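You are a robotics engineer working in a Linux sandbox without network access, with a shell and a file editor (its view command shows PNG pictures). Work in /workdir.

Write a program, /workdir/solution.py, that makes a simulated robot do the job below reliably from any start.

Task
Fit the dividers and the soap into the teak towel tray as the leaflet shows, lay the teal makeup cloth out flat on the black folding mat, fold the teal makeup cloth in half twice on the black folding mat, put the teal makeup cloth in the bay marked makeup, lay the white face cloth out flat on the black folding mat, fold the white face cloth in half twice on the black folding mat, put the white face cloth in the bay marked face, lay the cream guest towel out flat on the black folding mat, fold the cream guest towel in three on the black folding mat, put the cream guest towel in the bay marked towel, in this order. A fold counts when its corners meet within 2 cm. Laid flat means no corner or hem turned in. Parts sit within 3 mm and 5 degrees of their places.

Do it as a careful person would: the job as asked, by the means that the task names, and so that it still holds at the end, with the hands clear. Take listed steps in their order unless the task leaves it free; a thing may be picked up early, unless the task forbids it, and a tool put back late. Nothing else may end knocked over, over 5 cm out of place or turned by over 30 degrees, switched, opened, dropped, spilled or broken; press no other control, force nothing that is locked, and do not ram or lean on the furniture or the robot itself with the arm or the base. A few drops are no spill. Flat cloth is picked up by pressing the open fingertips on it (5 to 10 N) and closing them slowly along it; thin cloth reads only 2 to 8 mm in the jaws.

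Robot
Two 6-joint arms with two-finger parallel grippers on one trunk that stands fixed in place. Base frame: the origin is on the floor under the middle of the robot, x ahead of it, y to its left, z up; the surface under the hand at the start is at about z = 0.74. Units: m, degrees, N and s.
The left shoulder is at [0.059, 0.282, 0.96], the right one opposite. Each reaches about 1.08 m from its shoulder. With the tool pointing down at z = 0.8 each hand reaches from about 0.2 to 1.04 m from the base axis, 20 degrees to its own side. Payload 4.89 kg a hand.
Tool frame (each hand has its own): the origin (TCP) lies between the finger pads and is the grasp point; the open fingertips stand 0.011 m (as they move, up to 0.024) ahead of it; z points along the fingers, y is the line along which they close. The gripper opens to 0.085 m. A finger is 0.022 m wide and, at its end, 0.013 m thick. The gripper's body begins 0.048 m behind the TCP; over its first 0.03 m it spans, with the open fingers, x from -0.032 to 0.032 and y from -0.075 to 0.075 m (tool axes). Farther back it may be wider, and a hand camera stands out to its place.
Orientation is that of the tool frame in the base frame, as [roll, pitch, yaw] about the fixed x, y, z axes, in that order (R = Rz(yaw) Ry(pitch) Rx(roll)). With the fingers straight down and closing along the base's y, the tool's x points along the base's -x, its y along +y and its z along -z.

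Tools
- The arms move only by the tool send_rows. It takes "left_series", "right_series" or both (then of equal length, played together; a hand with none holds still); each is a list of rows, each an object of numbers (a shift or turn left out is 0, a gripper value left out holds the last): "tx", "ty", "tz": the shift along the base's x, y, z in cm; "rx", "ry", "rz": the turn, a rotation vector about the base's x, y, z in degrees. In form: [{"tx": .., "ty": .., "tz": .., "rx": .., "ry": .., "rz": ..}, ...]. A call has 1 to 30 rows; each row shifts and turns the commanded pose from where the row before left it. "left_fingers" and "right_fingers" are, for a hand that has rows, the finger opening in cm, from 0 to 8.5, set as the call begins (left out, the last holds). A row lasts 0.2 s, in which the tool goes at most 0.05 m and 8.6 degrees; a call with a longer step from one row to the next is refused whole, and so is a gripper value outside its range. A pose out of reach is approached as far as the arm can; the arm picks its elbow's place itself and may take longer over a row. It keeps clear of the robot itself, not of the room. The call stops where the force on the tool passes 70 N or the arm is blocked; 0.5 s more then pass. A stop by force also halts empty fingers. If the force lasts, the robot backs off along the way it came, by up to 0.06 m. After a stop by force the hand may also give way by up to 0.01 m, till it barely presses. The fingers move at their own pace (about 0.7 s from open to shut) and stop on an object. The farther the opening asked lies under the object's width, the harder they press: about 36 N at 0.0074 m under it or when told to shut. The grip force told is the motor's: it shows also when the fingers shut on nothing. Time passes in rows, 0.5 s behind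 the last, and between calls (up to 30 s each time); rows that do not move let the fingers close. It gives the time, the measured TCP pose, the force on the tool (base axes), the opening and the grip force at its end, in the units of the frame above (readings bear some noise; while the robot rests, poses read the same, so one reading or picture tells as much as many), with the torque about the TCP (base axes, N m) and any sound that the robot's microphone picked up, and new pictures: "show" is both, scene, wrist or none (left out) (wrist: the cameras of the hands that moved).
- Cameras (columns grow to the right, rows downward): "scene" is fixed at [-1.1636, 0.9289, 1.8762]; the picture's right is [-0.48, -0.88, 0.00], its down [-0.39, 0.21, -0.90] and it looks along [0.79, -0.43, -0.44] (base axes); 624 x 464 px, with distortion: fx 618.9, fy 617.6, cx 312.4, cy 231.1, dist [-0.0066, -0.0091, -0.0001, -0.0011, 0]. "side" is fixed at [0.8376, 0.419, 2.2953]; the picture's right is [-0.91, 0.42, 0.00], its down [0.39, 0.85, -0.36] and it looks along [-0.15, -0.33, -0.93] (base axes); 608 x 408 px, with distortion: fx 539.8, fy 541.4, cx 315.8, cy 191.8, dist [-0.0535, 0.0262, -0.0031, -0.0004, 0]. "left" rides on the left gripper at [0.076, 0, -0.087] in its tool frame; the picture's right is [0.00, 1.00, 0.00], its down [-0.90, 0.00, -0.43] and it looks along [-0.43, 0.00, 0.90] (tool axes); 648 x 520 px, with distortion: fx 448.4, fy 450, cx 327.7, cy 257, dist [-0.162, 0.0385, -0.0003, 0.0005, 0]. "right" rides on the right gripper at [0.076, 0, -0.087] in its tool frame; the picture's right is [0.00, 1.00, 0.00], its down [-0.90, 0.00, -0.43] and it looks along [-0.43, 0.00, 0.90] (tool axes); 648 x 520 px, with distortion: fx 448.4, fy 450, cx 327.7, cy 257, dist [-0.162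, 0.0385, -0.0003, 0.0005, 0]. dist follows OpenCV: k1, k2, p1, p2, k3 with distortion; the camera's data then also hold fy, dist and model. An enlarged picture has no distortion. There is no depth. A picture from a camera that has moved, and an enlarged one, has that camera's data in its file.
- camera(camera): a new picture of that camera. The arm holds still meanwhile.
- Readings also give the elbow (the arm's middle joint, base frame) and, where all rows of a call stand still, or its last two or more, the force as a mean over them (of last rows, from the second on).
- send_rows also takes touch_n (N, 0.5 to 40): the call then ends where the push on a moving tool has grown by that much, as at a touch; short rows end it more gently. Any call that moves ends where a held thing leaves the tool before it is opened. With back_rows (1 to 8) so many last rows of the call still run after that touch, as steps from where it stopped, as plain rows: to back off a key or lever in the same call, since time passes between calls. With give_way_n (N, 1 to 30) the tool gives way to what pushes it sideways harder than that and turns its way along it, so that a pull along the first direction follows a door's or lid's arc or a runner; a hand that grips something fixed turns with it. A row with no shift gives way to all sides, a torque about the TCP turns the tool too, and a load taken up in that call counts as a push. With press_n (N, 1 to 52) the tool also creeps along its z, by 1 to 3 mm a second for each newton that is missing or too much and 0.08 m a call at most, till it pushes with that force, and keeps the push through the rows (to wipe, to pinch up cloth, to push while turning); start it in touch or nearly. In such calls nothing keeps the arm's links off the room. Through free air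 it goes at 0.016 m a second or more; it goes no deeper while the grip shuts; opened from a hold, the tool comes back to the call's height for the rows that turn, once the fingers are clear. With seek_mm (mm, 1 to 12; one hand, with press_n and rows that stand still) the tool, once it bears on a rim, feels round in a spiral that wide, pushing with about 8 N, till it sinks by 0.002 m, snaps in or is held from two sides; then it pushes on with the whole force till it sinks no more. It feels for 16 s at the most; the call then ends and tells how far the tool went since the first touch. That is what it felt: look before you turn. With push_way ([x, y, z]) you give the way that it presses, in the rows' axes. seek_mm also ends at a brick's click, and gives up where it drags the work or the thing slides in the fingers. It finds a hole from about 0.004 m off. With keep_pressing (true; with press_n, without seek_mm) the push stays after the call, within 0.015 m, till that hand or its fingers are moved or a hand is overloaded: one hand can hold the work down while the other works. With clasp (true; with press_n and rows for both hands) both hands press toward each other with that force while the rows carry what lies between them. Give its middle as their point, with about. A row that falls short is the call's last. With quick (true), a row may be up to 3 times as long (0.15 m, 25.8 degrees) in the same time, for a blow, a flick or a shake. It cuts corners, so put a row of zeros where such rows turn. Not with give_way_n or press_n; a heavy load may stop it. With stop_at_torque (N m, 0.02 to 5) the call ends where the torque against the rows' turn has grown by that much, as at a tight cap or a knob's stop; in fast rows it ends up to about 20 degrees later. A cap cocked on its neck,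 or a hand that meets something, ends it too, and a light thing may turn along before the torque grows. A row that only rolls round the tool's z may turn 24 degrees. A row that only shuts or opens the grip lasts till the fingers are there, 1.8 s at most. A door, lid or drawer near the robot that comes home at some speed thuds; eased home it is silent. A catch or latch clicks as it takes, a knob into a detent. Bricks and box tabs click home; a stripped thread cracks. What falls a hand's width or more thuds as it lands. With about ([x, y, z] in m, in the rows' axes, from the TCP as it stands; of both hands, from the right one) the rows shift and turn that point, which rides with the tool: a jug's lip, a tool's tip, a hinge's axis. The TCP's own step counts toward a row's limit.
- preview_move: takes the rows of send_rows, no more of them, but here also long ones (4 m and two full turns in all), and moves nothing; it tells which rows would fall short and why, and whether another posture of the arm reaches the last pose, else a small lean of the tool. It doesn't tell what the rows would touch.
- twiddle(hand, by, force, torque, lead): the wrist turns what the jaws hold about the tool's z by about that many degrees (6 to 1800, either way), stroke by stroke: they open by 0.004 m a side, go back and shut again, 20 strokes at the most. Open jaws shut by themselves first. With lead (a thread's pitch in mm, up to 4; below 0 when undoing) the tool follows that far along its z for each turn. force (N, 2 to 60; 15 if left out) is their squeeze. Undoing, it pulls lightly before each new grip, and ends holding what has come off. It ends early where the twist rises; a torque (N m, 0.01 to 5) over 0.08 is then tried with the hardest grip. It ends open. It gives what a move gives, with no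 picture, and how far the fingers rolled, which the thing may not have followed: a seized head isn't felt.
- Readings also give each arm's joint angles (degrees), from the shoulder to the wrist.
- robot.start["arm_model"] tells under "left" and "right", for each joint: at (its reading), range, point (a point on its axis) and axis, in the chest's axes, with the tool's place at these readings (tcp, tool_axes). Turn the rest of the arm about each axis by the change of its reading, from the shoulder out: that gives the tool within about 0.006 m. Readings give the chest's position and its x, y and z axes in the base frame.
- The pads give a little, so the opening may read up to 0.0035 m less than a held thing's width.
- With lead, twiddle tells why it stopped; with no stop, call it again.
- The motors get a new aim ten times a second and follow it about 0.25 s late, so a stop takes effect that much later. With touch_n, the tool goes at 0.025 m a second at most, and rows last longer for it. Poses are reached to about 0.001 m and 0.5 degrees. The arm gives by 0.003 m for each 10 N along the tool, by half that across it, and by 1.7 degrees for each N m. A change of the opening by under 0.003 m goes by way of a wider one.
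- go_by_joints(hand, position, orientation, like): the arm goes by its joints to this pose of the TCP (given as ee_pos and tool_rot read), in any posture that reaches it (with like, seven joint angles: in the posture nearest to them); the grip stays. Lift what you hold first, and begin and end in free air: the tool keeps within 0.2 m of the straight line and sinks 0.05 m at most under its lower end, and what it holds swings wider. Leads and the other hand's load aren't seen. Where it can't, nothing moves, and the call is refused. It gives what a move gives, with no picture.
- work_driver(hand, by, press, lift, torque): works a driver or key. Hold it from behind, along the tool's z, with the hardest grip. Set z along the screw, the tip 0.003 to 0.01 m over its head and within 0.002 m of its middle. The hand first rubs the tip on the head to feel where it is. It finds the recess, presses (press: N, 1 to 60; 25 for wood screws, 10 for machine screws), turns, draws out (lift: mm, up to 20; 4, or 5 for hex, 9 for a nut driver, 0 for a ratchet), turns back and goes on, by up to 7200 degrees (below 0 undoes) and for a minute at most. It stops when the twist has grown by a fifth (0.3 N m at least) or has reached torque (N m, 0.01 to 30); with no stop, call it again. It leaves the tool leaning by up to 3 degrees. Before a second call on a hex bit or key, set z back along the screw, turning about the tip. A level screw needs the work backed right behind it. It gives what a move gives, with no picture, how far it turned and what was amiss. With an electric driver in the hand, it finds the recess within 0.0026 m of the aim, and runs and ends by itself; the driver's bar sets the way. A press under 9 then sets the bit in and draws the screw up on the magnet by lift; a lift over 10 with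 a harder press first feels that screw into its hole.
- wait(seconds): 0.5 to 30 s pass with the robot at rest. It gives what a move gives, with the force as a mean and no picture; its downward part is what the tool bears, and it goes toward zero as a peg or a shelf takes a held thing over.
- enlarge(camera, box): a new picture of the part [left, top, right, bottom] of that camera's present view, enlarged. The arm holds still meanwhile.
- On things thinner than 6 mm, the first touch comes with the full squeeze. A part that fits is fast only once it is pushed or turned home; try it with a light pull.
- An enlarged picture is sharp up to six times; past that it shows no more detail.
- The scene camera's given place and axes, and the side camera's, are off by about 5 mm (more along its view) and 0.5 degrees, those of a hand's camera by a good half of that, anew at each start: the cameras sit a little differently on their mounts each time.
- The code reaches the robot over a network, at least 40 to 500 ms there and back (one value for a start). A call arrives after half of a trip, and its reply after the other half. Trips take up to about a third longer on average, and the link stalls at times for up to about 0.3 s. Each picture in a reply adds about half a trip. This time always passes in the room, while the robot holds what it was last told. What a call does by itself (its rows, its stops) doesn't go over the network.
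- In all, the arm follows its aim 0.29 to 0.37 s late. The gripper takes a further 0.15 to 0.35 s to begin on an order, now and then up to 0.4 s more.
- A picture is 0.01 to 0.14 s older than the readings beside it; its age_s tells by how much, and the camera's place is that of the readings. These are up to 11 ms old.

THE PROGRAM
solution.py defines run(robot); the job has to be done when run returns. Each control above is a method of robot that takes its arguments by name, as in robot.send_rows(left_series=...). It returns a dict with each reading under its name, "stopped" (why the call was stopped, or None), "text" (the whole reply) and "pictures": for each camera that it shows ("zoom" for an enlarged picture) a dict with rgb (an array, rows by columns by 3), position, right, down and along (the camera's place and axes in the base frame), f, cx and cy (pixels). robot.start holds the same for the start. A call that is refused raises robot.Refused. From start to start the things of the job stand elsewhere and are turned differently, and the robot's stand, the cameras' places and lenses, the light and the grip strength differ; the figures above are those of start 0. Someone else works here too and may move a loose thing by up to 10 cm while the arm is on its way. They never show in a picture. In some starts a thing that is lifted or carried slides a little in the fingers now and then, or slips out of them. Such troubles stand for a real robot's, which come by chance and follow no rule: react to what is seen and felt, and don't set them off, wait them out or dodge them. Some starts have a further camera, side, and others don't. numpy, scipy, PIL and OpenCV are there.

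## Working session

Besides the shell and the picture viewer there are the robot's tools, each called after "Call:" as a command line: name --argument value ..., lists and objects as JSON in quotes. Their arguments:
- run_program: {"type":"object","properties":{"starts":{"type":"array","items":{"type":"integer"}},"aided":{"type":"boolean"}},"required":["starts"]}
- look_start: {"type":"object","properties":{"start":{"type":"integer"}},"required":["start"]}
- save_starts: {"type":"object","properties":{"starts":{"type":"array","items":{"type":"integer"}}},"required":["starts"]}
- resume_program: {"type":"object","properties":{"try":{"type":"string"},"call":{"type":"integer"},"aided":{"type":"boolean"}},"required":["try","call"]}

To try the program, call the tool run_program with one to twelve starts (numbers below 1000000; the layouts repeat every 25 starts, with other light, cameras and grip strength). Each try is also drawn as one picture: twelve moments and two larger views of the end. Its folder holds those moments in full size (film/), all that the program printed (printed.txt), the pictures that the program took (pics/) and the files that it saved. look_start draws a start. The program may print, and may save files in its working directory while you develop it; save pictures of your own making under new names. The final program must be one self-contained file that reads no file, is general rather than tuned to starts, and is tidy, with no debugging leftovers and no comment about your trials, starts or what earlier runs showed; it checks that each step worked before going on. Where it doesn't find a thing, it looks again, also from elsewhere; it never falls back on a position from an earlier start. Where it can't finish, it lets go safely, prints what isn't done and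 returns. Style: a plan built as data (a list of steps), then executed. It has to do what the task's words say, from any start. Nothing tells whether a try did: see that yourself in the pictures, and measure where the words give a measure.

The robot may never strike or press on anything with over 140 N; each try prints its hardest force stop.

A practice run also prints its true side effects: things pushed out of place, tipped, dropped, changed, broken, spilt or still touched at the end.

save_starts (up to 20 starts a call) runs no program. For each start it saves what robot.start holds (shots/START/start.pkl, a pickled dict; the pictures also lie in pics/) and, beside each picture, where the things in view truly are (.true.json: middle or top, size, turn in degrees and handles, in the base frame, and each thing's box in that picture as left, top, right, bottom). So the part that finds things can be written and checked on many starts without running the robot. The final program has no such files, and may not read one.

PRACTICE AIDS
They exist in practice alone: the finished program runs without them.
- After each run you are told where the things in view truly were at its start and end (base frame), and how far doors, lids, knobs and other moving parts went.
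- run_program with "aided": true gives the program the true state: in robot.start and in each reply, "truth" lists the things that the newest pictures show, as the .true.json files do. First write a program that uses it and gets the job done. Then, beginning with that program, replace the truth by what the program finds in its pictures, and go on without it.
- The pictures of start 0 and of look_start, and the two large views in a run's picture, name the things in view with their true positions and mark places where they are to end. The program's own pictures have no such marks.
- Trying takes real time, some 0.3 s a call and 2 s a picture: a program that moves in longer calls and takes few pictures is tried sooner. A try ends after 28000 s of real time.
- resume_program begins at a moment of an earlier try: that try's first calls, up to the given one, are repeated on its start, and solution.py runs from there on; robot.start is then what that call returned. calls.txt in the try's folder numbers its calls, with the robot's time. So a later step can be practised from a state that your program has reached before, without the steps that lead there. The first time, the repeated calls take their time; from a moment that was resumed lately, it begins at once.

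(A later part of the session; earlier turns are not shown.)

```bash
cd /workdir; cat dev/driver021.txt; cat dev/dbg.py; cat dev/fake.py; cat /tmp/fk3.py
```

```text
import sys,os; sys.path.insert(0,'/workdir/dev')
import core,dbg,truth,numpy as np,itertools
from core import *
STARTS=[0,1,2,3,4,6,7,9,11,14,15,19]
SECOND=[dict(second='across',w2=0.044,w2b=0.042,inset2=0.006),
        dict(second='over',w2=0.048,low2=0.006,height=0.008),
        dict(second='diag',w2=0.048,low2=0.018,height=0,skew2=35),
        dict(second='across',w2=0.038,w2b=0.055,inset2=0.010),
        dict(second='one',w2=0.052,low2=0.012,height=0.009)]
STOW=[dict(w3=0.058,flip=True,low=0.014),dict(w3=0.058,flip=False,low=0.008),dict(w3=0.068,flip=True,low=0.010)]
def run(robot):
    spy=dbg.Spy(robot); dbg.hook(core,spy); n=STARTS.index(dbg.layout()) if dbg.layout() in STARTS else dbg.layout()
    core.dice=np.random.default_rng(n); dbg.LIMIT[0]=1100
    def main():
        a=Arms(spy); e=Eyes(a); e.calibrate(); t=TrayWork(a,e); w=ClothWork(a,e,t); dbg.snaps(core,spy,a,e)
        def attempt(f,*args):
            try: f(*args); return True
            except Trouble as x: spy.say('TROUBLE',f.__name__,x); print(f.__name__,str(x)[:40],end='; '); a.clear_away()
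        if not os.environ.get('NORIGID'):
          for part in (LONG,SHORT,SOAP): attempt(t.fit,part) or attempt(t.fit,part) or attempt(t.fit,part)
        else: t.find_tray()
        if n==0 and not os.environ.get('FAKE'):
            for dy in (0.1,-0.1):
                try: spy.save(e.view('right',np.array([1.05,-0.43+dy]),0.3,0,0.87,55).rgb,'leaflet')
                except Trouble: pass
        k=3*n
        for i,(cloth,times) in enumerate(((CREAM,1),(TEAL,1),(WHITE,1)) if n%2 else ((TEAL,2),(WHITE,2))):
            while times>0:
                core.V.clear(); core.V.update(SECOND[k%5]); core.V.update(STOW[(n//2+i)%3]); k+=cloth is not CREAM
                spy.say('CLOTH',cloth.name,core.V); dbg.TAG[0]='heap'
                if not attempt(w.lay_flat,cloth,20): continue
                dbg.TAG[0]='flat'
                good=attempt(w.fold_in_three if cloth is CREAM else w.fold_twice,cloth); dbg.TAG[0]='pick'
                times=max(times-1,0 if good or os.environ.get('FAKE') else 1)
            attempt(w.stow,cloth)
        a.travel({h:e.parked(h) for h in HANDS})
    dbg.guarded(spy,main)
"""dev-only logging and pictures"""
import time, pickle, os, sys, numpy as np, cv2, json
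from PIL import Image
def build(parts=None):
    import glob
    src=''.join(open(f).read() for f in sorted(glob.glob('/workdir/dev/p[0-9]*_*.py')))
    return src
def load(f):
    if f.endswith('.pkl'): return pickle.load(open(f,'rb'))
    p=json.load(open(f[:-4]+'.json')); p={k:(np.array(v) if isinstance(v,list) else v) for k,v in p.items()}
    p['rgb']=np.array(Image.open(f).convert('RGB')); return p
def chart_rgb(c):
    g=c.light+4.7; im=np.exp(np.stack([g+c.red-0.16,g,g+c.blue+0.16],-1)); im[~c.seen]=0
    return np.ascontiguousarray(np.clip(im,0,255).astype(np.uint8))
def px(c,xy): return tuple(int(v) for v in np.round((np.asarray(xy)[:2]-c.origin)/c.cell)[::-1])
class Spy:
    def __init__(s,robot):
        s._r=robot; s.start=robot.start; s.Refused=robot.Refused; s.n=0; s.f=open('log.txt','w'); s.truth={}; s.k=0; s.t=0
        s._t(robot.start); s.t0=time.time()
    def _t(s,r):
        for t in r.get('truth') or []: s.truth[t['name']]=t
    def say(s,*a):
        with np.printoptions(precision=3,suppress=True,linewidth=200): print('#',*a,file=s.f,flush=True)
    def save(s,im,tag):
        s.k+=1; Image.fromarray(im).save(f'd{s.k:03d}_c{s.n}_{tag}.jpg',quality=88)
    def __getattr__(s,name):
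        def f(**k):
            t=time.time(); r=getattr(s._r,name)(**k); s.n+=1; s._t(r)
            if 'time_s' in r and 'left_ee_pos' in r:
                s.t=r['time_s']
                hs=[h for h in('left','right') if h+'_series' in k or k.get('hand')==h]
                note=' '.join(l for l in r['text'].split('\n') if not l.startswith(('time_s','left','right','chest','head')))
                if 'as much as was asked' in note: note='TOUCH'
                o={a:b for a,b in k.items() if 'series' not in a}
                print(s.n,f"t={r['time_s']} ({time.time()-t:.0f})",len(k.get('left_series',k.get('right_series',[]))),o or '',*[f"{h[0].upper()} {r[h+'_ee_pos']} {[round(v) for v in r[h+'_tool_rot']]} F{r[h+'_force']} w{r[h+'_grip_width']} g{r[h+'_grasp_force']}".replace(', ',',') for h in hs],note[:300],file=s.f,flush=True)
            else: print(s.n,name,k if name!='preview_move' else r['text'],file=s.f,flush=True)
            return r
        return f
TAG=['v']; LIMIT=[1e9]
def hook(core,spy):
    core.note=spy.say
    def draw(c,b,cloth=None,marks=(),tag=None):
        spy.save(render(core,c,b,cloth,marks),tag or TAG[0])
    core.draw=draw
def render(core,c,b,cloth=None,marks=()):
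    im=chart_rgb(c)
    if b is not None:
        cv2.polylines(im,[np.array([px(c,p) for p in b.outline])],True,(255,0,0),1)
        if cloth is not None:
            for k in core.corners_of(b):
                cv2.putText(im,f'{k.angle:.0f}',px(c,k.point),0,0.5,(255,255,0),1); cv2.circle(im,px(c,k.point),2,(255,255,0),-1)
            for h in core.hems_of(b,cloth)[:1]: cv2.line(im,px(c,h.start),px(c,h.end),(0,255,0) if h.full else (0,128,255),2)
    for m in marks: cv2.circle(im,px(c,m),4,(255,0,255),-1)
    return im

def guarded(spy,f):
    import traceback
    try: f()
    except Exception as e:
        spy.say('EXC',traceback.format_exc()); print('EXC',repr(e)[:200])
def keep(name,views):
    pickle.dump([(v.rgb,v.told,v.place,v.axes,v.focal,v.centre,v.dist) for v in views],open(name+'.pkl','wb'))
def views(core,f):
    out=[]
    for rgb,told,place,axes,focal,centre,dist in pickle.load(open(f,'rb')):
        v=core.View(dict(rgb=rgb,position=place,right=axes[0],down=axes[1],along=axes[2],f=focal[0],fy=focal[1],cx=centre[0],cy=centre[1],dist=dist)); out.append(v)
    return out
def layout():
    return int(os.getcwd().split('start')[-1].split('_')[0])
def count():
    n=int(open('/tmp/counter').read()); open('/tmp/counter','w').write(str(n+1)); return n
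def snaps(core,spy,a,e):
    def scene(tag,p,half=0.14):
        c=spy.start['pictures']['scene']; d=np.asarray(p)-c['position']; z=d@c['along']
        u,v=c['cx']+c['f']*(d@c['right'])/z,c['cy']+c['f']*(d@c['down'])/z; r=max(c['f']*half/z,20); H,W=c['rgb'].shape[:2]
        box=[int(max(0,u-r)),int(max(0,v-r*0.8)),int(min(W,u+r)),int(min(H,v+r*0.8))]
        try: spy.save(spy.enlarge(camera='scene',box=box)['pictures']['zoom']['rgb'],'Z'+tag)
        except Exception as x: spy.say('nozoom',repr(x)[:80])
    def snap(tag,*args):
        if tag is None: TAG[0]=args[0]; return
        if tag=='time':
            if spy.t>LIMIT[0]: raise TimeoutError('time')
            return
        if os.environ.get('FAKE'): return
        if tag=='truth':
            spy.say('TRUTH',[{k:v for k,v in t.items() if k!='box'} for n,t in spy.truth.items() if n in args or 'bay' in n]); return
        if tag=='short':
            try: spy.say('PREVIEW',spy._r.preview_move(**{k:v for k,v in args[0].items() if 'series' in k})['text'][:500].replace('\n',' '))
            except Exception as x: spy.say('nopreview',repr(x)[:80])
            return
        if tag=='hang' and TAG[0]!='fold1': return
        if tag=='inspect':
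            mid,d=args; h='left' if mid[1]>0 else 'right'
            try: spy.save(e.view(h,mid,0.27,float(np.clip(core.heading(-d),-135,135)),core.MAT,52).rgb,'inspect')
            except core.Trouble as x: spy.say('noinspect',x)
        elif tag=='bay':
            bay,cloth=args; v=e.view('right',bay,0.36,0,core.TRAY_FLOOR); c=core.Chart(v,bay,(0.24,0.36),core.TRAY_FLOOR+0.004)
            b=c.blobs(cloth.colour(c)&c.box(bay,cloth.bay_half+0.01),0.003); spy.save(render(core,c,b[0] if b else None),'bay'); scene('bay',np.append(bay,0.75),0.11 if cloth is not core.CREAM else 0.16)
        else:
            hs=[h for h in core.HANDS if a.aim[h][2]<0.99] or ['right']
            if tag=='open' and TAG[0]!='fold1': return
            scene(tag,np.mean([a.aim[h][:3] for h in hs],0)-(0,0,0.03 if 'hang' in tag else 0),0.17 if tag=='hang3' else 0.13)
            h=hs[0] if len(hs)==1 else 'right' if e.mat[1]<0.03 else 'left'
            if tag in('open','hang3'): spy.save(spy.camera(camera=h)['pictures'][h]['rgb'],'W'+tag)
    core.snap=snap
def picmap(d):
    import glob
    fs=[f for f in sorted(glob.glob(d+'/pics/*.png'),key=lambda f:int(os.path.basename(f).split('_')[0])) if f.endswith(('_left.png','_right.png')) and not os.path.basename(f).startswith('000')]
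    ns=[int(l.split()[0]) for l in open(d+'/log.txt') if len(l.split())>1 and l.split()[1]=='camera']
    return dict(zip(ns,fs))
"""kinematic stand-in to catch Python errors before a real try"""
import pickle,numpy as np,glob,dbg,json
from scipy.spatial.transform import Rotation as R
class Fake:
    class Refused(Exception): pass
    def __init__(s,st,pics=()):
        s.start=pickle.load(open(f'/workdir/shots/{st}/start.pkl','rb')); s.s={k:v for k,v in s.start.items() if k!='pictures'}
        s.start['truth']=[t for f in glob.glob(f'/workdir/shots/{st}/pics/*.true.json') for t in json.load(open(f))['things']]
        s.pics=list(pics); s.i=0; s.s['text']=''
    def send_rows(s,**k):
        for h in('left','right'):
            rows=k.get(h+'_series',[]); assert len(rows)<=30
            p=np.array(s.s[h+'_ee_pos']); Q=R.from_euler('xyz',s.s[h+'_tool_rot'],degrees=True)
            for r in rows:
                t=np.array([r['tx'],r['ty'],r['tz']])/100; w=np.array([r['rx'],r['ry'],r['rz']])
                assert np.linalg.norm(t)<=0.05*(3 if k.get('quick') else 1) and np.linalg.norm(w)<=8.6*(3 if k.get('quick') else 1),(t,w)
                p=p+t; Q=R.from_rotvec(w,degrees=True)*Q
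            if h+'_fingers' in k: assert rows; s.s[h+'_grip_width']=max(k[h+'_fingers']/100,0.002)
            s.s[h+'_ee_pos']=p.round(4).tolist(); s.s[h+'_tool_rot']=Q.as_euler('xyz',degrees=True).tolist()
        s.s['time_s']=round(s.s['time_s']+0.8+0.2*len(k.get('left_series',k.get('right_series'))),1)
        return dict(s.s,stopped='as much as was asked' if 'touch_n' in k else None)
    def camera(s,camera):
        p=dbg.load(s.pics[s.i%len(s.pics)]); s.i+=1
        return dict(pictures={camera:p},stopped=None,text='')
import sys,os; sys.path[:0]=['/workdir/dev','/workdir']; os.environ['FAKE']=os.environ['NORIGID']='1'
import fake,solution,core,dbg,glob,numpy as np,truth,time
s=dbg.layout(); T=truth.things(s); m=np.array(T.get('black folding mat',{'top':[.545,.03]})['top'][:2])
def cal(e): e.mat=m
core.Eyes.calibrate=cal
def ft(t): t.tray=core.Box(m+(0.043,-0.38),0,core.TRAY_HALF,core.TABLE,core.TRAY_RIM)
core.TrayWork.find_tray=ft
rng=np.random.default_rng(s); cnt={}
def look(w,cloth,distance=0.5):
    k=cnt[cloth.name]=cnt.get(cloth.name,-1)+1
    t=w.mat; half=cloth.size/2; yaw=rng.normal(0,3); off=rng.normal(0,0.006,2); tag=dbg.TAG[0]; side=1 if m[1]<0.03 else -1
    if k==0: t=m+{'t':(-0.04,0.33),'w':(0.17,0.39),'c':(0.27,0.13)}[cloth.name[0]]; half=np.array([0.08,0.06])
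    elif k==1: half=np.array([0.07,0.1]); yaw=rng.uniform(0,90)
    elif k==2: half=np.array([0.125,0.06]); off=w.lane(0.03,0.07)-m
    elif k==3 or tag=='heap': half=half*0.95; off=w.lane(0.03,0.04)-m
    elif tag=='fold1': half=np.array([0.123,0.062]); off=w.lane(0.03,0.06)-m
    elif tag in('fold2','pick','fold3'):
        half,off=(np.array([0.123,0.055]),np.array([0,side*0.108])) if cloth is core.CREAM else (np.array([0.062,0.062]),w.lane(0.03,0.06)-m-0.06*core.X*w.crease[0]*(w.crease[0]>0))
    else: off=(w.lane(0.03,0.04)-m)*(0.3 if cloth is core.CREAM else 1)
    w.arms.travel({'left':core.lookout('left',t,distance),'right':w.eyes.parked('right')})
    c=core.Chart.__new__(core.Chart); c.cell=0.001; c.origin=t-(0.24,0.36); c.xy=c.origin+0.001*np.moveaxis(np.mgrid[:480,:720],0,-1); c.seen=np.ones((480,720),bool)
    return c.blobs(c.box(t+off,half,yaw),0.004)[0]
core.ClothWork.look=look
r=fake.Fake(s); o=r.send_rows; r.send_rows=lambda **k: dict(o(**k),stopped=None)
t0=time.time(); solution.run(r); print(s,m,'noroute',open('log.txt').read().count('no route'),'t',r.s['time_s'],'cpu',round(time.time()-t0))
```

```bash
cd /workdir; grep -n "CLOTH\|TWICE\|ONCE\|# over\|TROUBLE" runs/021_start*/log.txt | grep -A4 "'one'" | cut -c1-220 | head -70; ls runs/021_start11 | head -100 | tr '\n' ' '; cat tools/pair.py
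```

```text
runs/021_start11/log.txt:229:# CLOTH teal makeup cloth {'second': 'one', 'w2': 0.052, 'low2': 0.012, 'height': 0.009, 'w3': 0.058, 'flip': False, 'low': 0.008}
runs/021_start11/log.txt:284:# TROUBLE stopped in row 4 (right hand): the force on the tool passed its limit at 70 N (the readings are from after the stop); the commanded pose is now the measured one
runs/021_start11/log.txt:295:# TROUBLE stopped in row 4 (right hand): the force on the tool passed its limit at 70 N (the readings are from after the stop); the commanded pose is now the measured one
runs/021_start11/log.txt:321:# TROUBLE stopped in row 4 (right hand): the force on the tool passed its limit at 70 N (the readings are from after the stop); the commanded pose is now the measured one
runs/021_start11/log.txt:418:# ONCE [244.861 124.409 248.47  126.85 ] [275.923 277.688] [2.126 2.082 1.702 2.494] [ 0.356 40.109]
--
runs/021_start15/log.txt:312:# CLOTH teal makeup cloth {'second': 'one', 'w2': 0.052, 'low2': 0.012, 'height': 0.009, 'w3': 0.068, 'flip': True, 'low': 0.01}
runs/021_start15/log.txt:325:# TROUBLE lay_flat the teal makeup cloth is not in sight
runs/021_start15/log.txt:329:# CLOTH teal makeup cloth {'second': 'across', 'w2': 0.044, 'w2b': 0.042, 'inset2': 0.006, 'w3': 0.068, 'flip': True, 'low': 0.01}
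runs/021_start15/log.txt:342:# TROUBLE lay_flat the teal makeup cloth is not in sight
runs/021_start15/log.txt:346:# CLOTH teal makeup cloth {'second': 'over', 'w2': 0.048, 'low2': 0.006, 'height': 0.008, 'w3': 0.068, 'flip': True, 'low': 0.01}
--
runs/021_start15/log.txt:397:# CLOTH teal makeup cloth {'second': 'one', 'w2': 0.052, 'low2': 0.012, 'height': 0.009, 'w3': 0.068, 'flip': True, 'low': 0.01}
runs/021_start15/log.txt:410:# TROUBLE lay_flat the teal makeup cloth is not in sight
runs/021_start15/log.txt:414:# CLOTH teal makeup cloth {'second': 'across', 'w2': 0.044, 'w2b': 0.042, 'inset2': 0.006, 'w3': 0.068, 'flip': True, 'low': 0.01}
runs/021_start15/log.txt:427:# TROUBLE lay_flat the teal makeup cloth is not in sight
runs/021_start15/log.txt:431:# CLOTH teal makeup cloth {'second': 'over', 'w2': 0.048, 'low2': 0.006, 'height': 0.008, 'w3': 0.068, 'flip': True, 'low': 0.01}
--
runs/021_start15/log.txt:482:# CLOTH teal makeup cloth {'second': 'one', 'w2': 0.052, 'low2': 0.012, 'height': 0.009, 'w3': 0.068, 'flip': True, 'low': 0.01}
runs/021_start15/log.txt:495:# TROUBLE lay_flat the teal makeup cloth is not in sight
runs/021_start15/log.txt:499:# CLOTH teal makeup cloth {'second': 'across', 'w2': 0.044, 'w2b': 0.042, 'inset2': 0.006, 'w3': 0.068, 'flip': True, 'low': 0.01}
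runs/021_start15/log.txt:512:# TROUBLE lay_flat the teal makeup cloth is not in sight
runs/021_start15/log.txt:516:# CLOTH teal makeup cloth {'second': 'over', 'w2': 0.048, 'low2': 0.006, 'height': 0.008, 'w3': 0.068, 'flip': True, 'low': 0.01}
--
runs/021_start15/log.txt:567:# CLOTH teal makeup cloth {'second': 'one', 'w2': 0.052, 'low2': 0.012, 'height': 0.009, 'w3': 0.068, 'flip': True, 'low': 0.01}
runs/021_start15/log.txt:580:# TROUBLE lay_flat the teal makeup cloth is not in sight
runs/021_start15/log.txt:584:# CLOTH teal makeup cloth {'second': 'across', 'w2': 0.044, 'w2b': 0.042, 'inset2': 0.006, 'w3': 0.068, 'flip': True, 'low': 0.01}
runs/021_start15/log.txt:597:# TROUBLE lay_flat the teal makeup cloth is not in sight
runs/021_start15/log.txt:601:# CLOTH teal makeup cloth {'second': 'over', 'w2': 0.048, 'low2': 0.006, 'height': 0.008, 'w3': 0.068, 'flip': True, 'low': 0.01}
--
runs/021_start15/log.txt:652:# CLOTH teal makeup cloth {'second': 'one', 'w2': 0.052, 'low2': 0.012, 'height': 0.009, 'w3': 0.068, 'flip': True, 'low': 0.01}
runs/021_start15/log.txt:665:# TROUBLE lay_flat the teal makeup cloth is not in sight
runs/021_start15/log.txt:669:# CLOTH teal makeup cloth {'second': 'across', 'w2': 0.044, 'w2b': 0.042, 'inset2': 0.006, 'w3': 0.068, 'flip': True, 'low': 0.01}
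runs/021_start15/log.txt:682:# TROUBLE lay_flat the teal makeup cloth is not in sight
runs/021_start15/log.txt:686:# CLOTH teal makeup cloth {'second': 'over', 'w2': 0.048, 'low2': 0.006, 'height': 0.008, 'w3': 0.068, 'flip': True, 'low': 0.01}
--
runs/021_start15/log.txt:737:# CLOTH teal makeup cloth {'second': 'one', 'w2': 0.052, 'low2': 0.012, 'height': 0.009, 'w3': 0.068, 'flip': True, 'low': 0.01}
runs/021_start15/log.txt:750:# TROUBLE lay_flat the teal makeup cloth is not in sight
runs/021_start15/log.txt:754:# CLOTH teal makeup cloth {'second': 'across', 'w2': 0.044, 'w2b': 0.042, 'inset2': 0.006, 'w3': 0.068, 'flip': True, 'low': 0.01}
runs/021_start15/log.txt:767:# TROUBLE lay_flat the teal makeup cloth is not in sight
runs/021_start15/log.txt:771:# CLOTH teal makeup cloth {'second': 'over', 'w2': 0.048, 'low2': 0.006, 'height': 0.008, 'w3': 0.068, 'flip': True, 'low': 0.01}
--
runs/021_start15/log.txt:822:# CLOTH teal makeup cloth {'second': 'one', 'w2': 0.052, 'low2': 0.012, 'height': 0.009, 'w3': 0.068, 'flip': True, 'low': 0.01}
runs/021_start15/log.txt:835:# TROUBLE lay_flat the teal makeup cloth is not in sight
runs/021_start15/log.txt:839:# CLOTH teal makeup cloth {'second': 'across', 'w2': 0.044, 'w2b': 0.042, 'inset2': 0.006, 'w3': 0.068, 'flip': True, 'low': 0.01}
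runs/021_start15/log.txt:852:# TROUBLE lay_flat the teal makeup cloth is not in sight
runs/021_start15/log.txt:856:# CLOTH teal makeup cloth {'second': 'over', 'w2': 0.048, 'low2': 0.006, 'height': 0.008, 'w3': 0.068, 'flip': True, 'low': 0.01}
--
runs/021_start15/log.txt:907:# CLOTH teal makeup cloth {'second': 'one', 'w2': 0.052, 'low2': 0.012, 'height': 0.009, 'w3': 0.068, 'flip': True, 'low': 0.01}
runs/021_start15/log.txt:920:# TROUBLE lay_flat the teal makeup cloth is not in sight
runs/021_start15/log.txt:924:# CLOTH teal makeup cloth {'second': 'across', 'w2': 0.044, 'w2b': 0.042, 'inset2': 0.006, 'w3': 0.068, 'flip': True, 'low': 0.01}
runs/021_start15/log.txt:937:# TROUBLE lay_flat the teal makeup cloth is not in sight
runs/021_start15/log.txt:941:# CLOTH teal makeup cloth {'second': 'over', 'w2': 0.048, 'low2': 0.006, 'height': 0.008, 'w3': 0.068, 'flip': True, 'low': 0.01}
--
runs/021_start15/log.txt:992:# CLOTH teal makeup cloth {'second': 'one', 'w2': 0.052, 'low2': 0.012, 'height': 0.009, 'w3': 0.068, 'flip': True, 'low': 0.01}
runs/021_start15/log.txt:1005:# TROUBLE lay_flat the teal makeup cloth is not in sight
runs/021_start15/log.txt:1009:# CLOTH teal makeup cloth {'second': 'across', 'w2': 0.044, 'w2b': 0.042, 'inset2': 0.006, 'w3': 0.068, 'flip': True, 'low': 0.01}
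runs/021_start15/log.txt:1022:# TROUBLE lay_flat the teal makeup cloth is not in sight
runs/021_start15/log.txt:1026:# CLOTH teal makeup cloth {'second': 'over', 'w2': 0.048, 'low2': 0.006, 'height': 0.008, 'w3': 0.068, 'flip': True, 'low': 0.01}
--
runs/021_start15/log.txt:1077:# CLOTH teal makeup cloth {'second': 'one', 'w2': 0.052, 'low2': 0.012, 'height': 0.009, 'w3': 0.068, 'flip': True, 'low': 0.01}
runs/021_start15/log.txt:1090:# TROUBLE lay_flat the teal makeup cloth is not in sight
runs/021_start15/log.txt:1094:# CLOTH teal makeup cloth {'second': 'across', 'w2': 0.044, 'w2b': 0.042, 'inset2': 0.006, 'w3': 0.068, 'flip': True, 'low': 0.01}
runs/021_start15/log.txt:1107:# TROUBLE lay_flat the teal makeup cloth is not in sight
runs/021_start15/log.txt:1111:# CLOTH teal makeup cloth {'second': 'over', 'w2': 0.048, 'low2': 0.006, 'height': 0.008, 'w3': 0.068, 'flip': True, 'low': 0.01}
--
runs/021_start15/log.txt:1162:# CLOTH teal makeup cloth {'second': 'one', 'w2': 0.052, 'low2': 0.012, 'height': 0.009, 'w3': 0.068, 'flip': True, 'low': 0.01}
runs/021_start15/log.txt:1175:# TROUBLE lay_flat the teal makeup cloth is not in sight
runs/021_start15/log.txt:1179:# CLOTH teal makeup cloth {'second': 'across', 'w2': 0.044, 'w2b': 0.042, 'inset2': 0.006, 'w3': 0.068, 'flip': True, 'low': 0.01}
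runs/021_start15/log.txt:1192:# TROUBLE lay_flat the teal makeup cloth is not in sight
calls.txt d001_c152_heap.jpg d002_c154_heap.jpg d003_c164_drag.jpg d004_c174_part.jpg d005_c187_whole.jpg d006_c195_fail.jpg d007_c203_fail.jpg d008_c214_whole.jpg d009_c222_fail.jpg d010_c236_iron.jpg d011_c247_whole.jpg d012_c267_iron.jpg d013_c269_iron.jpg d014_c280_whole.jpg d015_c282_first.jpg d016_c295_fold1.jpg d017_c303_Zgrip.jpg d018_c305_Zhang.jpg d019_c308_Zopen.jpg d020_c309_Wopen.jpg d021_c313_fold2.jpg d022_c315_fold2.jpg d023_c317_inspect.jpg d024_c319_heap.jpg d025_c329_part.jpg d026_c339_part.jpg d027_c351_drag.jpg d028_c361_part.jpg d029_c371_part.jpg d030_c385_whole.jpg d031_c396_whole.jpg d032_c404_iron.jpg d033_c414_fail.jpg d034_c424_fail.jpg d035_c434_fail.jpg d036_c446_fail.jpg d037_c456_fail.jpg d038_c468_fail.jpg d039_c480_fail.jpg d040_c492_fail.jpg d041_c504_fail.jpg d042_c514_fail.jpg film film.png log.txt pics printed.txt solution.py import sys,glob,os,re
from PIL import Image, ImageDraw
# pair.py RUN regex cellw cellh cols starts...: pictures fitted into cells; charts are cropped round the middle by env CROP
pre,rx,w,h,mc=sys.argv[1],sys.argv[2],int(sys.argv[3]),int(sys.argv[4]),int(sys.argv[5]); st=sys.argv[6:]
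S=lambda d:d.split('start')[-1].split('_')[0]
ds=[d for d in sorted(glob.glob(f'/workdir/runs/{pre}_*'),key=lambda d:int(S(d))) if not st or S(d) in st]
rows=[[(d,f) for f in sorted(glob.glob(d+'/d*.jpg')) if re.search(rx,os.path.basename(f))] for d in ds]
if not os.environ.get('ROWS'): rows=[sum(rows,[])]
rows=[r[i:i+mc] for r in rows for i in range(0,len(r),mc)]
C=int(os.environ.get('CROP',130))
W=Image.new('RGB',(w*max(map(len,rows)),h*len(rows)))
for r,row in enumerate(rows):
    for i,(d,f) in enumerate(row):
        m=Image.open(f).convert('RGB')
        if m.size==(720,480): m=m.crop((360-C*w//h,240-C,360+C*w//h,240+C))
        m=m.resize((w,h),Image.LANCZOS); b=os.path.basename(f)[:-4].split('_')
        ImageDraw.Draw(m).text((3,3),f"s{S(d)} {int(b[0][1:])} "+'_'.join(b[2:]),fill=(255,255,0)); W.paste(m,(i*w,r*h))
W.save(os.environ.get('OUT','/workdir/v/a.png')); print(W.size)
```

```bash
cd /workdir; ROWS=1 CROP=110 python tools/pair.py 021 'fold1|Zgrip\.|Zhang\.|open|fold2|inspect' 400 320 4 11; sed -n 418,445p runs/021_start11/log.txt | cut -c1-230
```

```text
(1600, 640)
# ONCE [244.861 124.409 248.47  126.85 ] [275.923 277.688] [2.126 2.082 1.702 2.494] [ 0.356 40.109]
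# over [array([89.087,  0.   ,  0.   ])]
296 t=593.2 (3) 12 {'right_fingers': 5.2} L [0.3993,0.3873,1.0435] [180,0,120] F[-0.2,-0.4,0.3] w0.0202 g0.0 R [0.5947,-0.0319,0.8282] [177,0,-91] F[0.1,-0.2,0.0] w0.0524 g0.0 stops so far: 3, the hardest at 70 N
297 t=594.6 (1) 3  R [0.5919,-0.0315,0.7711] [177,0,-91] F[0.5,0.5,-0.9] w0.0524 g0.0 stops so far: 3, the hardest at 70 N
298 t=596.3 (3) 4 {'press_n': 7} R [0.5924,-0.0315,0.7643] [178,0,-91] F[0.1,-1.5,7.7] w0.053 g1.4 stops so far: 3, the hardest at 70 N
299 t=598.3 (4) 3 {'right_fingers': np.float64(3.83), 'press_n': 7} R [0.5865,-0.0318,0.7668] [178,0,-91] F[0.5,0.3,10.9] w0.0371 g2.2 stops so far: 3, the hardest at 70 N
300 t=600.4 (5) 3 {'right_fingers': np.float64(2.47), 'press_n': 7} R [0.5793,-0.0316,0.7679] [178,0,-91] F[1.2,1.2,8.9] w0.0246 g0.5 stops so far: 3, the hardest at 70 N
301 t=601.8 (4) 3 {'right_fingers': np.float64(1.1), 'press_n': 7} R [0.5737,-0.0322,0.7686] [178,0,-91] F[5.4,-1.1,7.9] w0.012 g5.3 stops so far: 3, the hardest at 70 N
302 t=603.8 (5) 4 {'right_fingers': 0, 'press_n': 7} R [0.5731,-0.0317,0.7687] [178,0,-91] F[4.3,-0.7,5.2] w0.0075 g19.0 stops so far: 3, the hardest at 70 N
# closed [('right', 0.0075, 19.0)]
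# pinched 0.052 [('right', 0.0075, 19.0, 2)]
303 enlarge {'camera': 'scene', 'box': [243, 194, 335, 267]}
304 t=606.2 (6) 6  R [0.4952,-0.0303,0.8402] [180,0,-91] F[-0.1,-0.1,-0.2] w0.0037 g6.6 stops so far: 3, the hardest at 70 N
305 enlarge {'camera': 'scene', 'box': [240, 203, 341, 284]}
306 t=608.6 (5) 6  R [0.4139,-0.0279,0.7815] [180,0,-91] F[0.5,0.4,0.5] w0.0037 g7.1 stops so far: 3, the hardest at 70 N
307 t=610.2 (3) 1 {'right_fingers': 5.0} R [0.4138,-0.028,0.7815] [180,0,-91] F[0.4,-0.1,-0.9] w0.0496 g0.2 stops so far: 3, the hardest at 70 N
308 enlarge {'camera': 'scene', 'box': [242, 235, 346, 318]}
309 camera {'camera': 'right'}
310 t=613.2 (4) 7  R [0.3508,-0.0266,0.7716] [-180,0,-91] F[-0.1,-0.2,0.4] w0.0496 g0.0 stops so far: 3, the hardest at 70 N
311 t=614.4 (2) 2  R [0.3493,-0.0248,0.844] [-180,0,-91] F[-0.4,0.9,0.6] w0.0496 g0.0 stops so far: 3, the hardest at 70 N
312 t=617.7 (2) 12 {'right_fingers': 8.5} L [0.4007,0.3913,1.0439] [180,0,120] F[0.5,-1.3,-0.6] w0.0202 g0.1 R [0.5456,-0.0329,0.9363] [-180,-14,180] F[-1.3,0.5,0.7] w0.0853 g0.1 stops so far: 3, the hardest at 70 N
313 camera {'camera': 'right'}
314 t=620.6 (1) 7 {'right_fingers': 8.5} L [0.3995,0.3913,1.0428] [-180,0,120] F[-0.4,0.1,0.2] w0.0202 g0.1 R [0.4901,-0.0286,1.2359] [180,-14,-180] F[0.5,-0.9,-0.2] w0.0853 g0.0 stops so far: 3, the hardest at 70 N
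315 camera {'camera': 'right'}
# TWICE [126.669 123.683 129.062 129.198] [180.84  178.753] [1.487 4.993 1.753 1.113] [-67.338  42.003]
316 t=623.9 (2) 9 {'right_fingers': 8.5} L [0.4009,0.3923,1.0439] [-180,0,120] F[-0.2,0.1,-0.2] w0.0202 g0.0 R [0.3434,-0.0767,0.8879] [180,37,-150] F[0.3,-0.2,-0.2] w0.0853 g0.0 stops so far: 3, the hardest at 70 N
317 camera {'camera': 'right'}
# CLOTH teal makeup cloth {'second': 'across', 'w2': 0.044, 'w2b': 0.042, 'inset2': 0.006, 'w3': 0.058, 'flip': False, 'low': 0.008}
```

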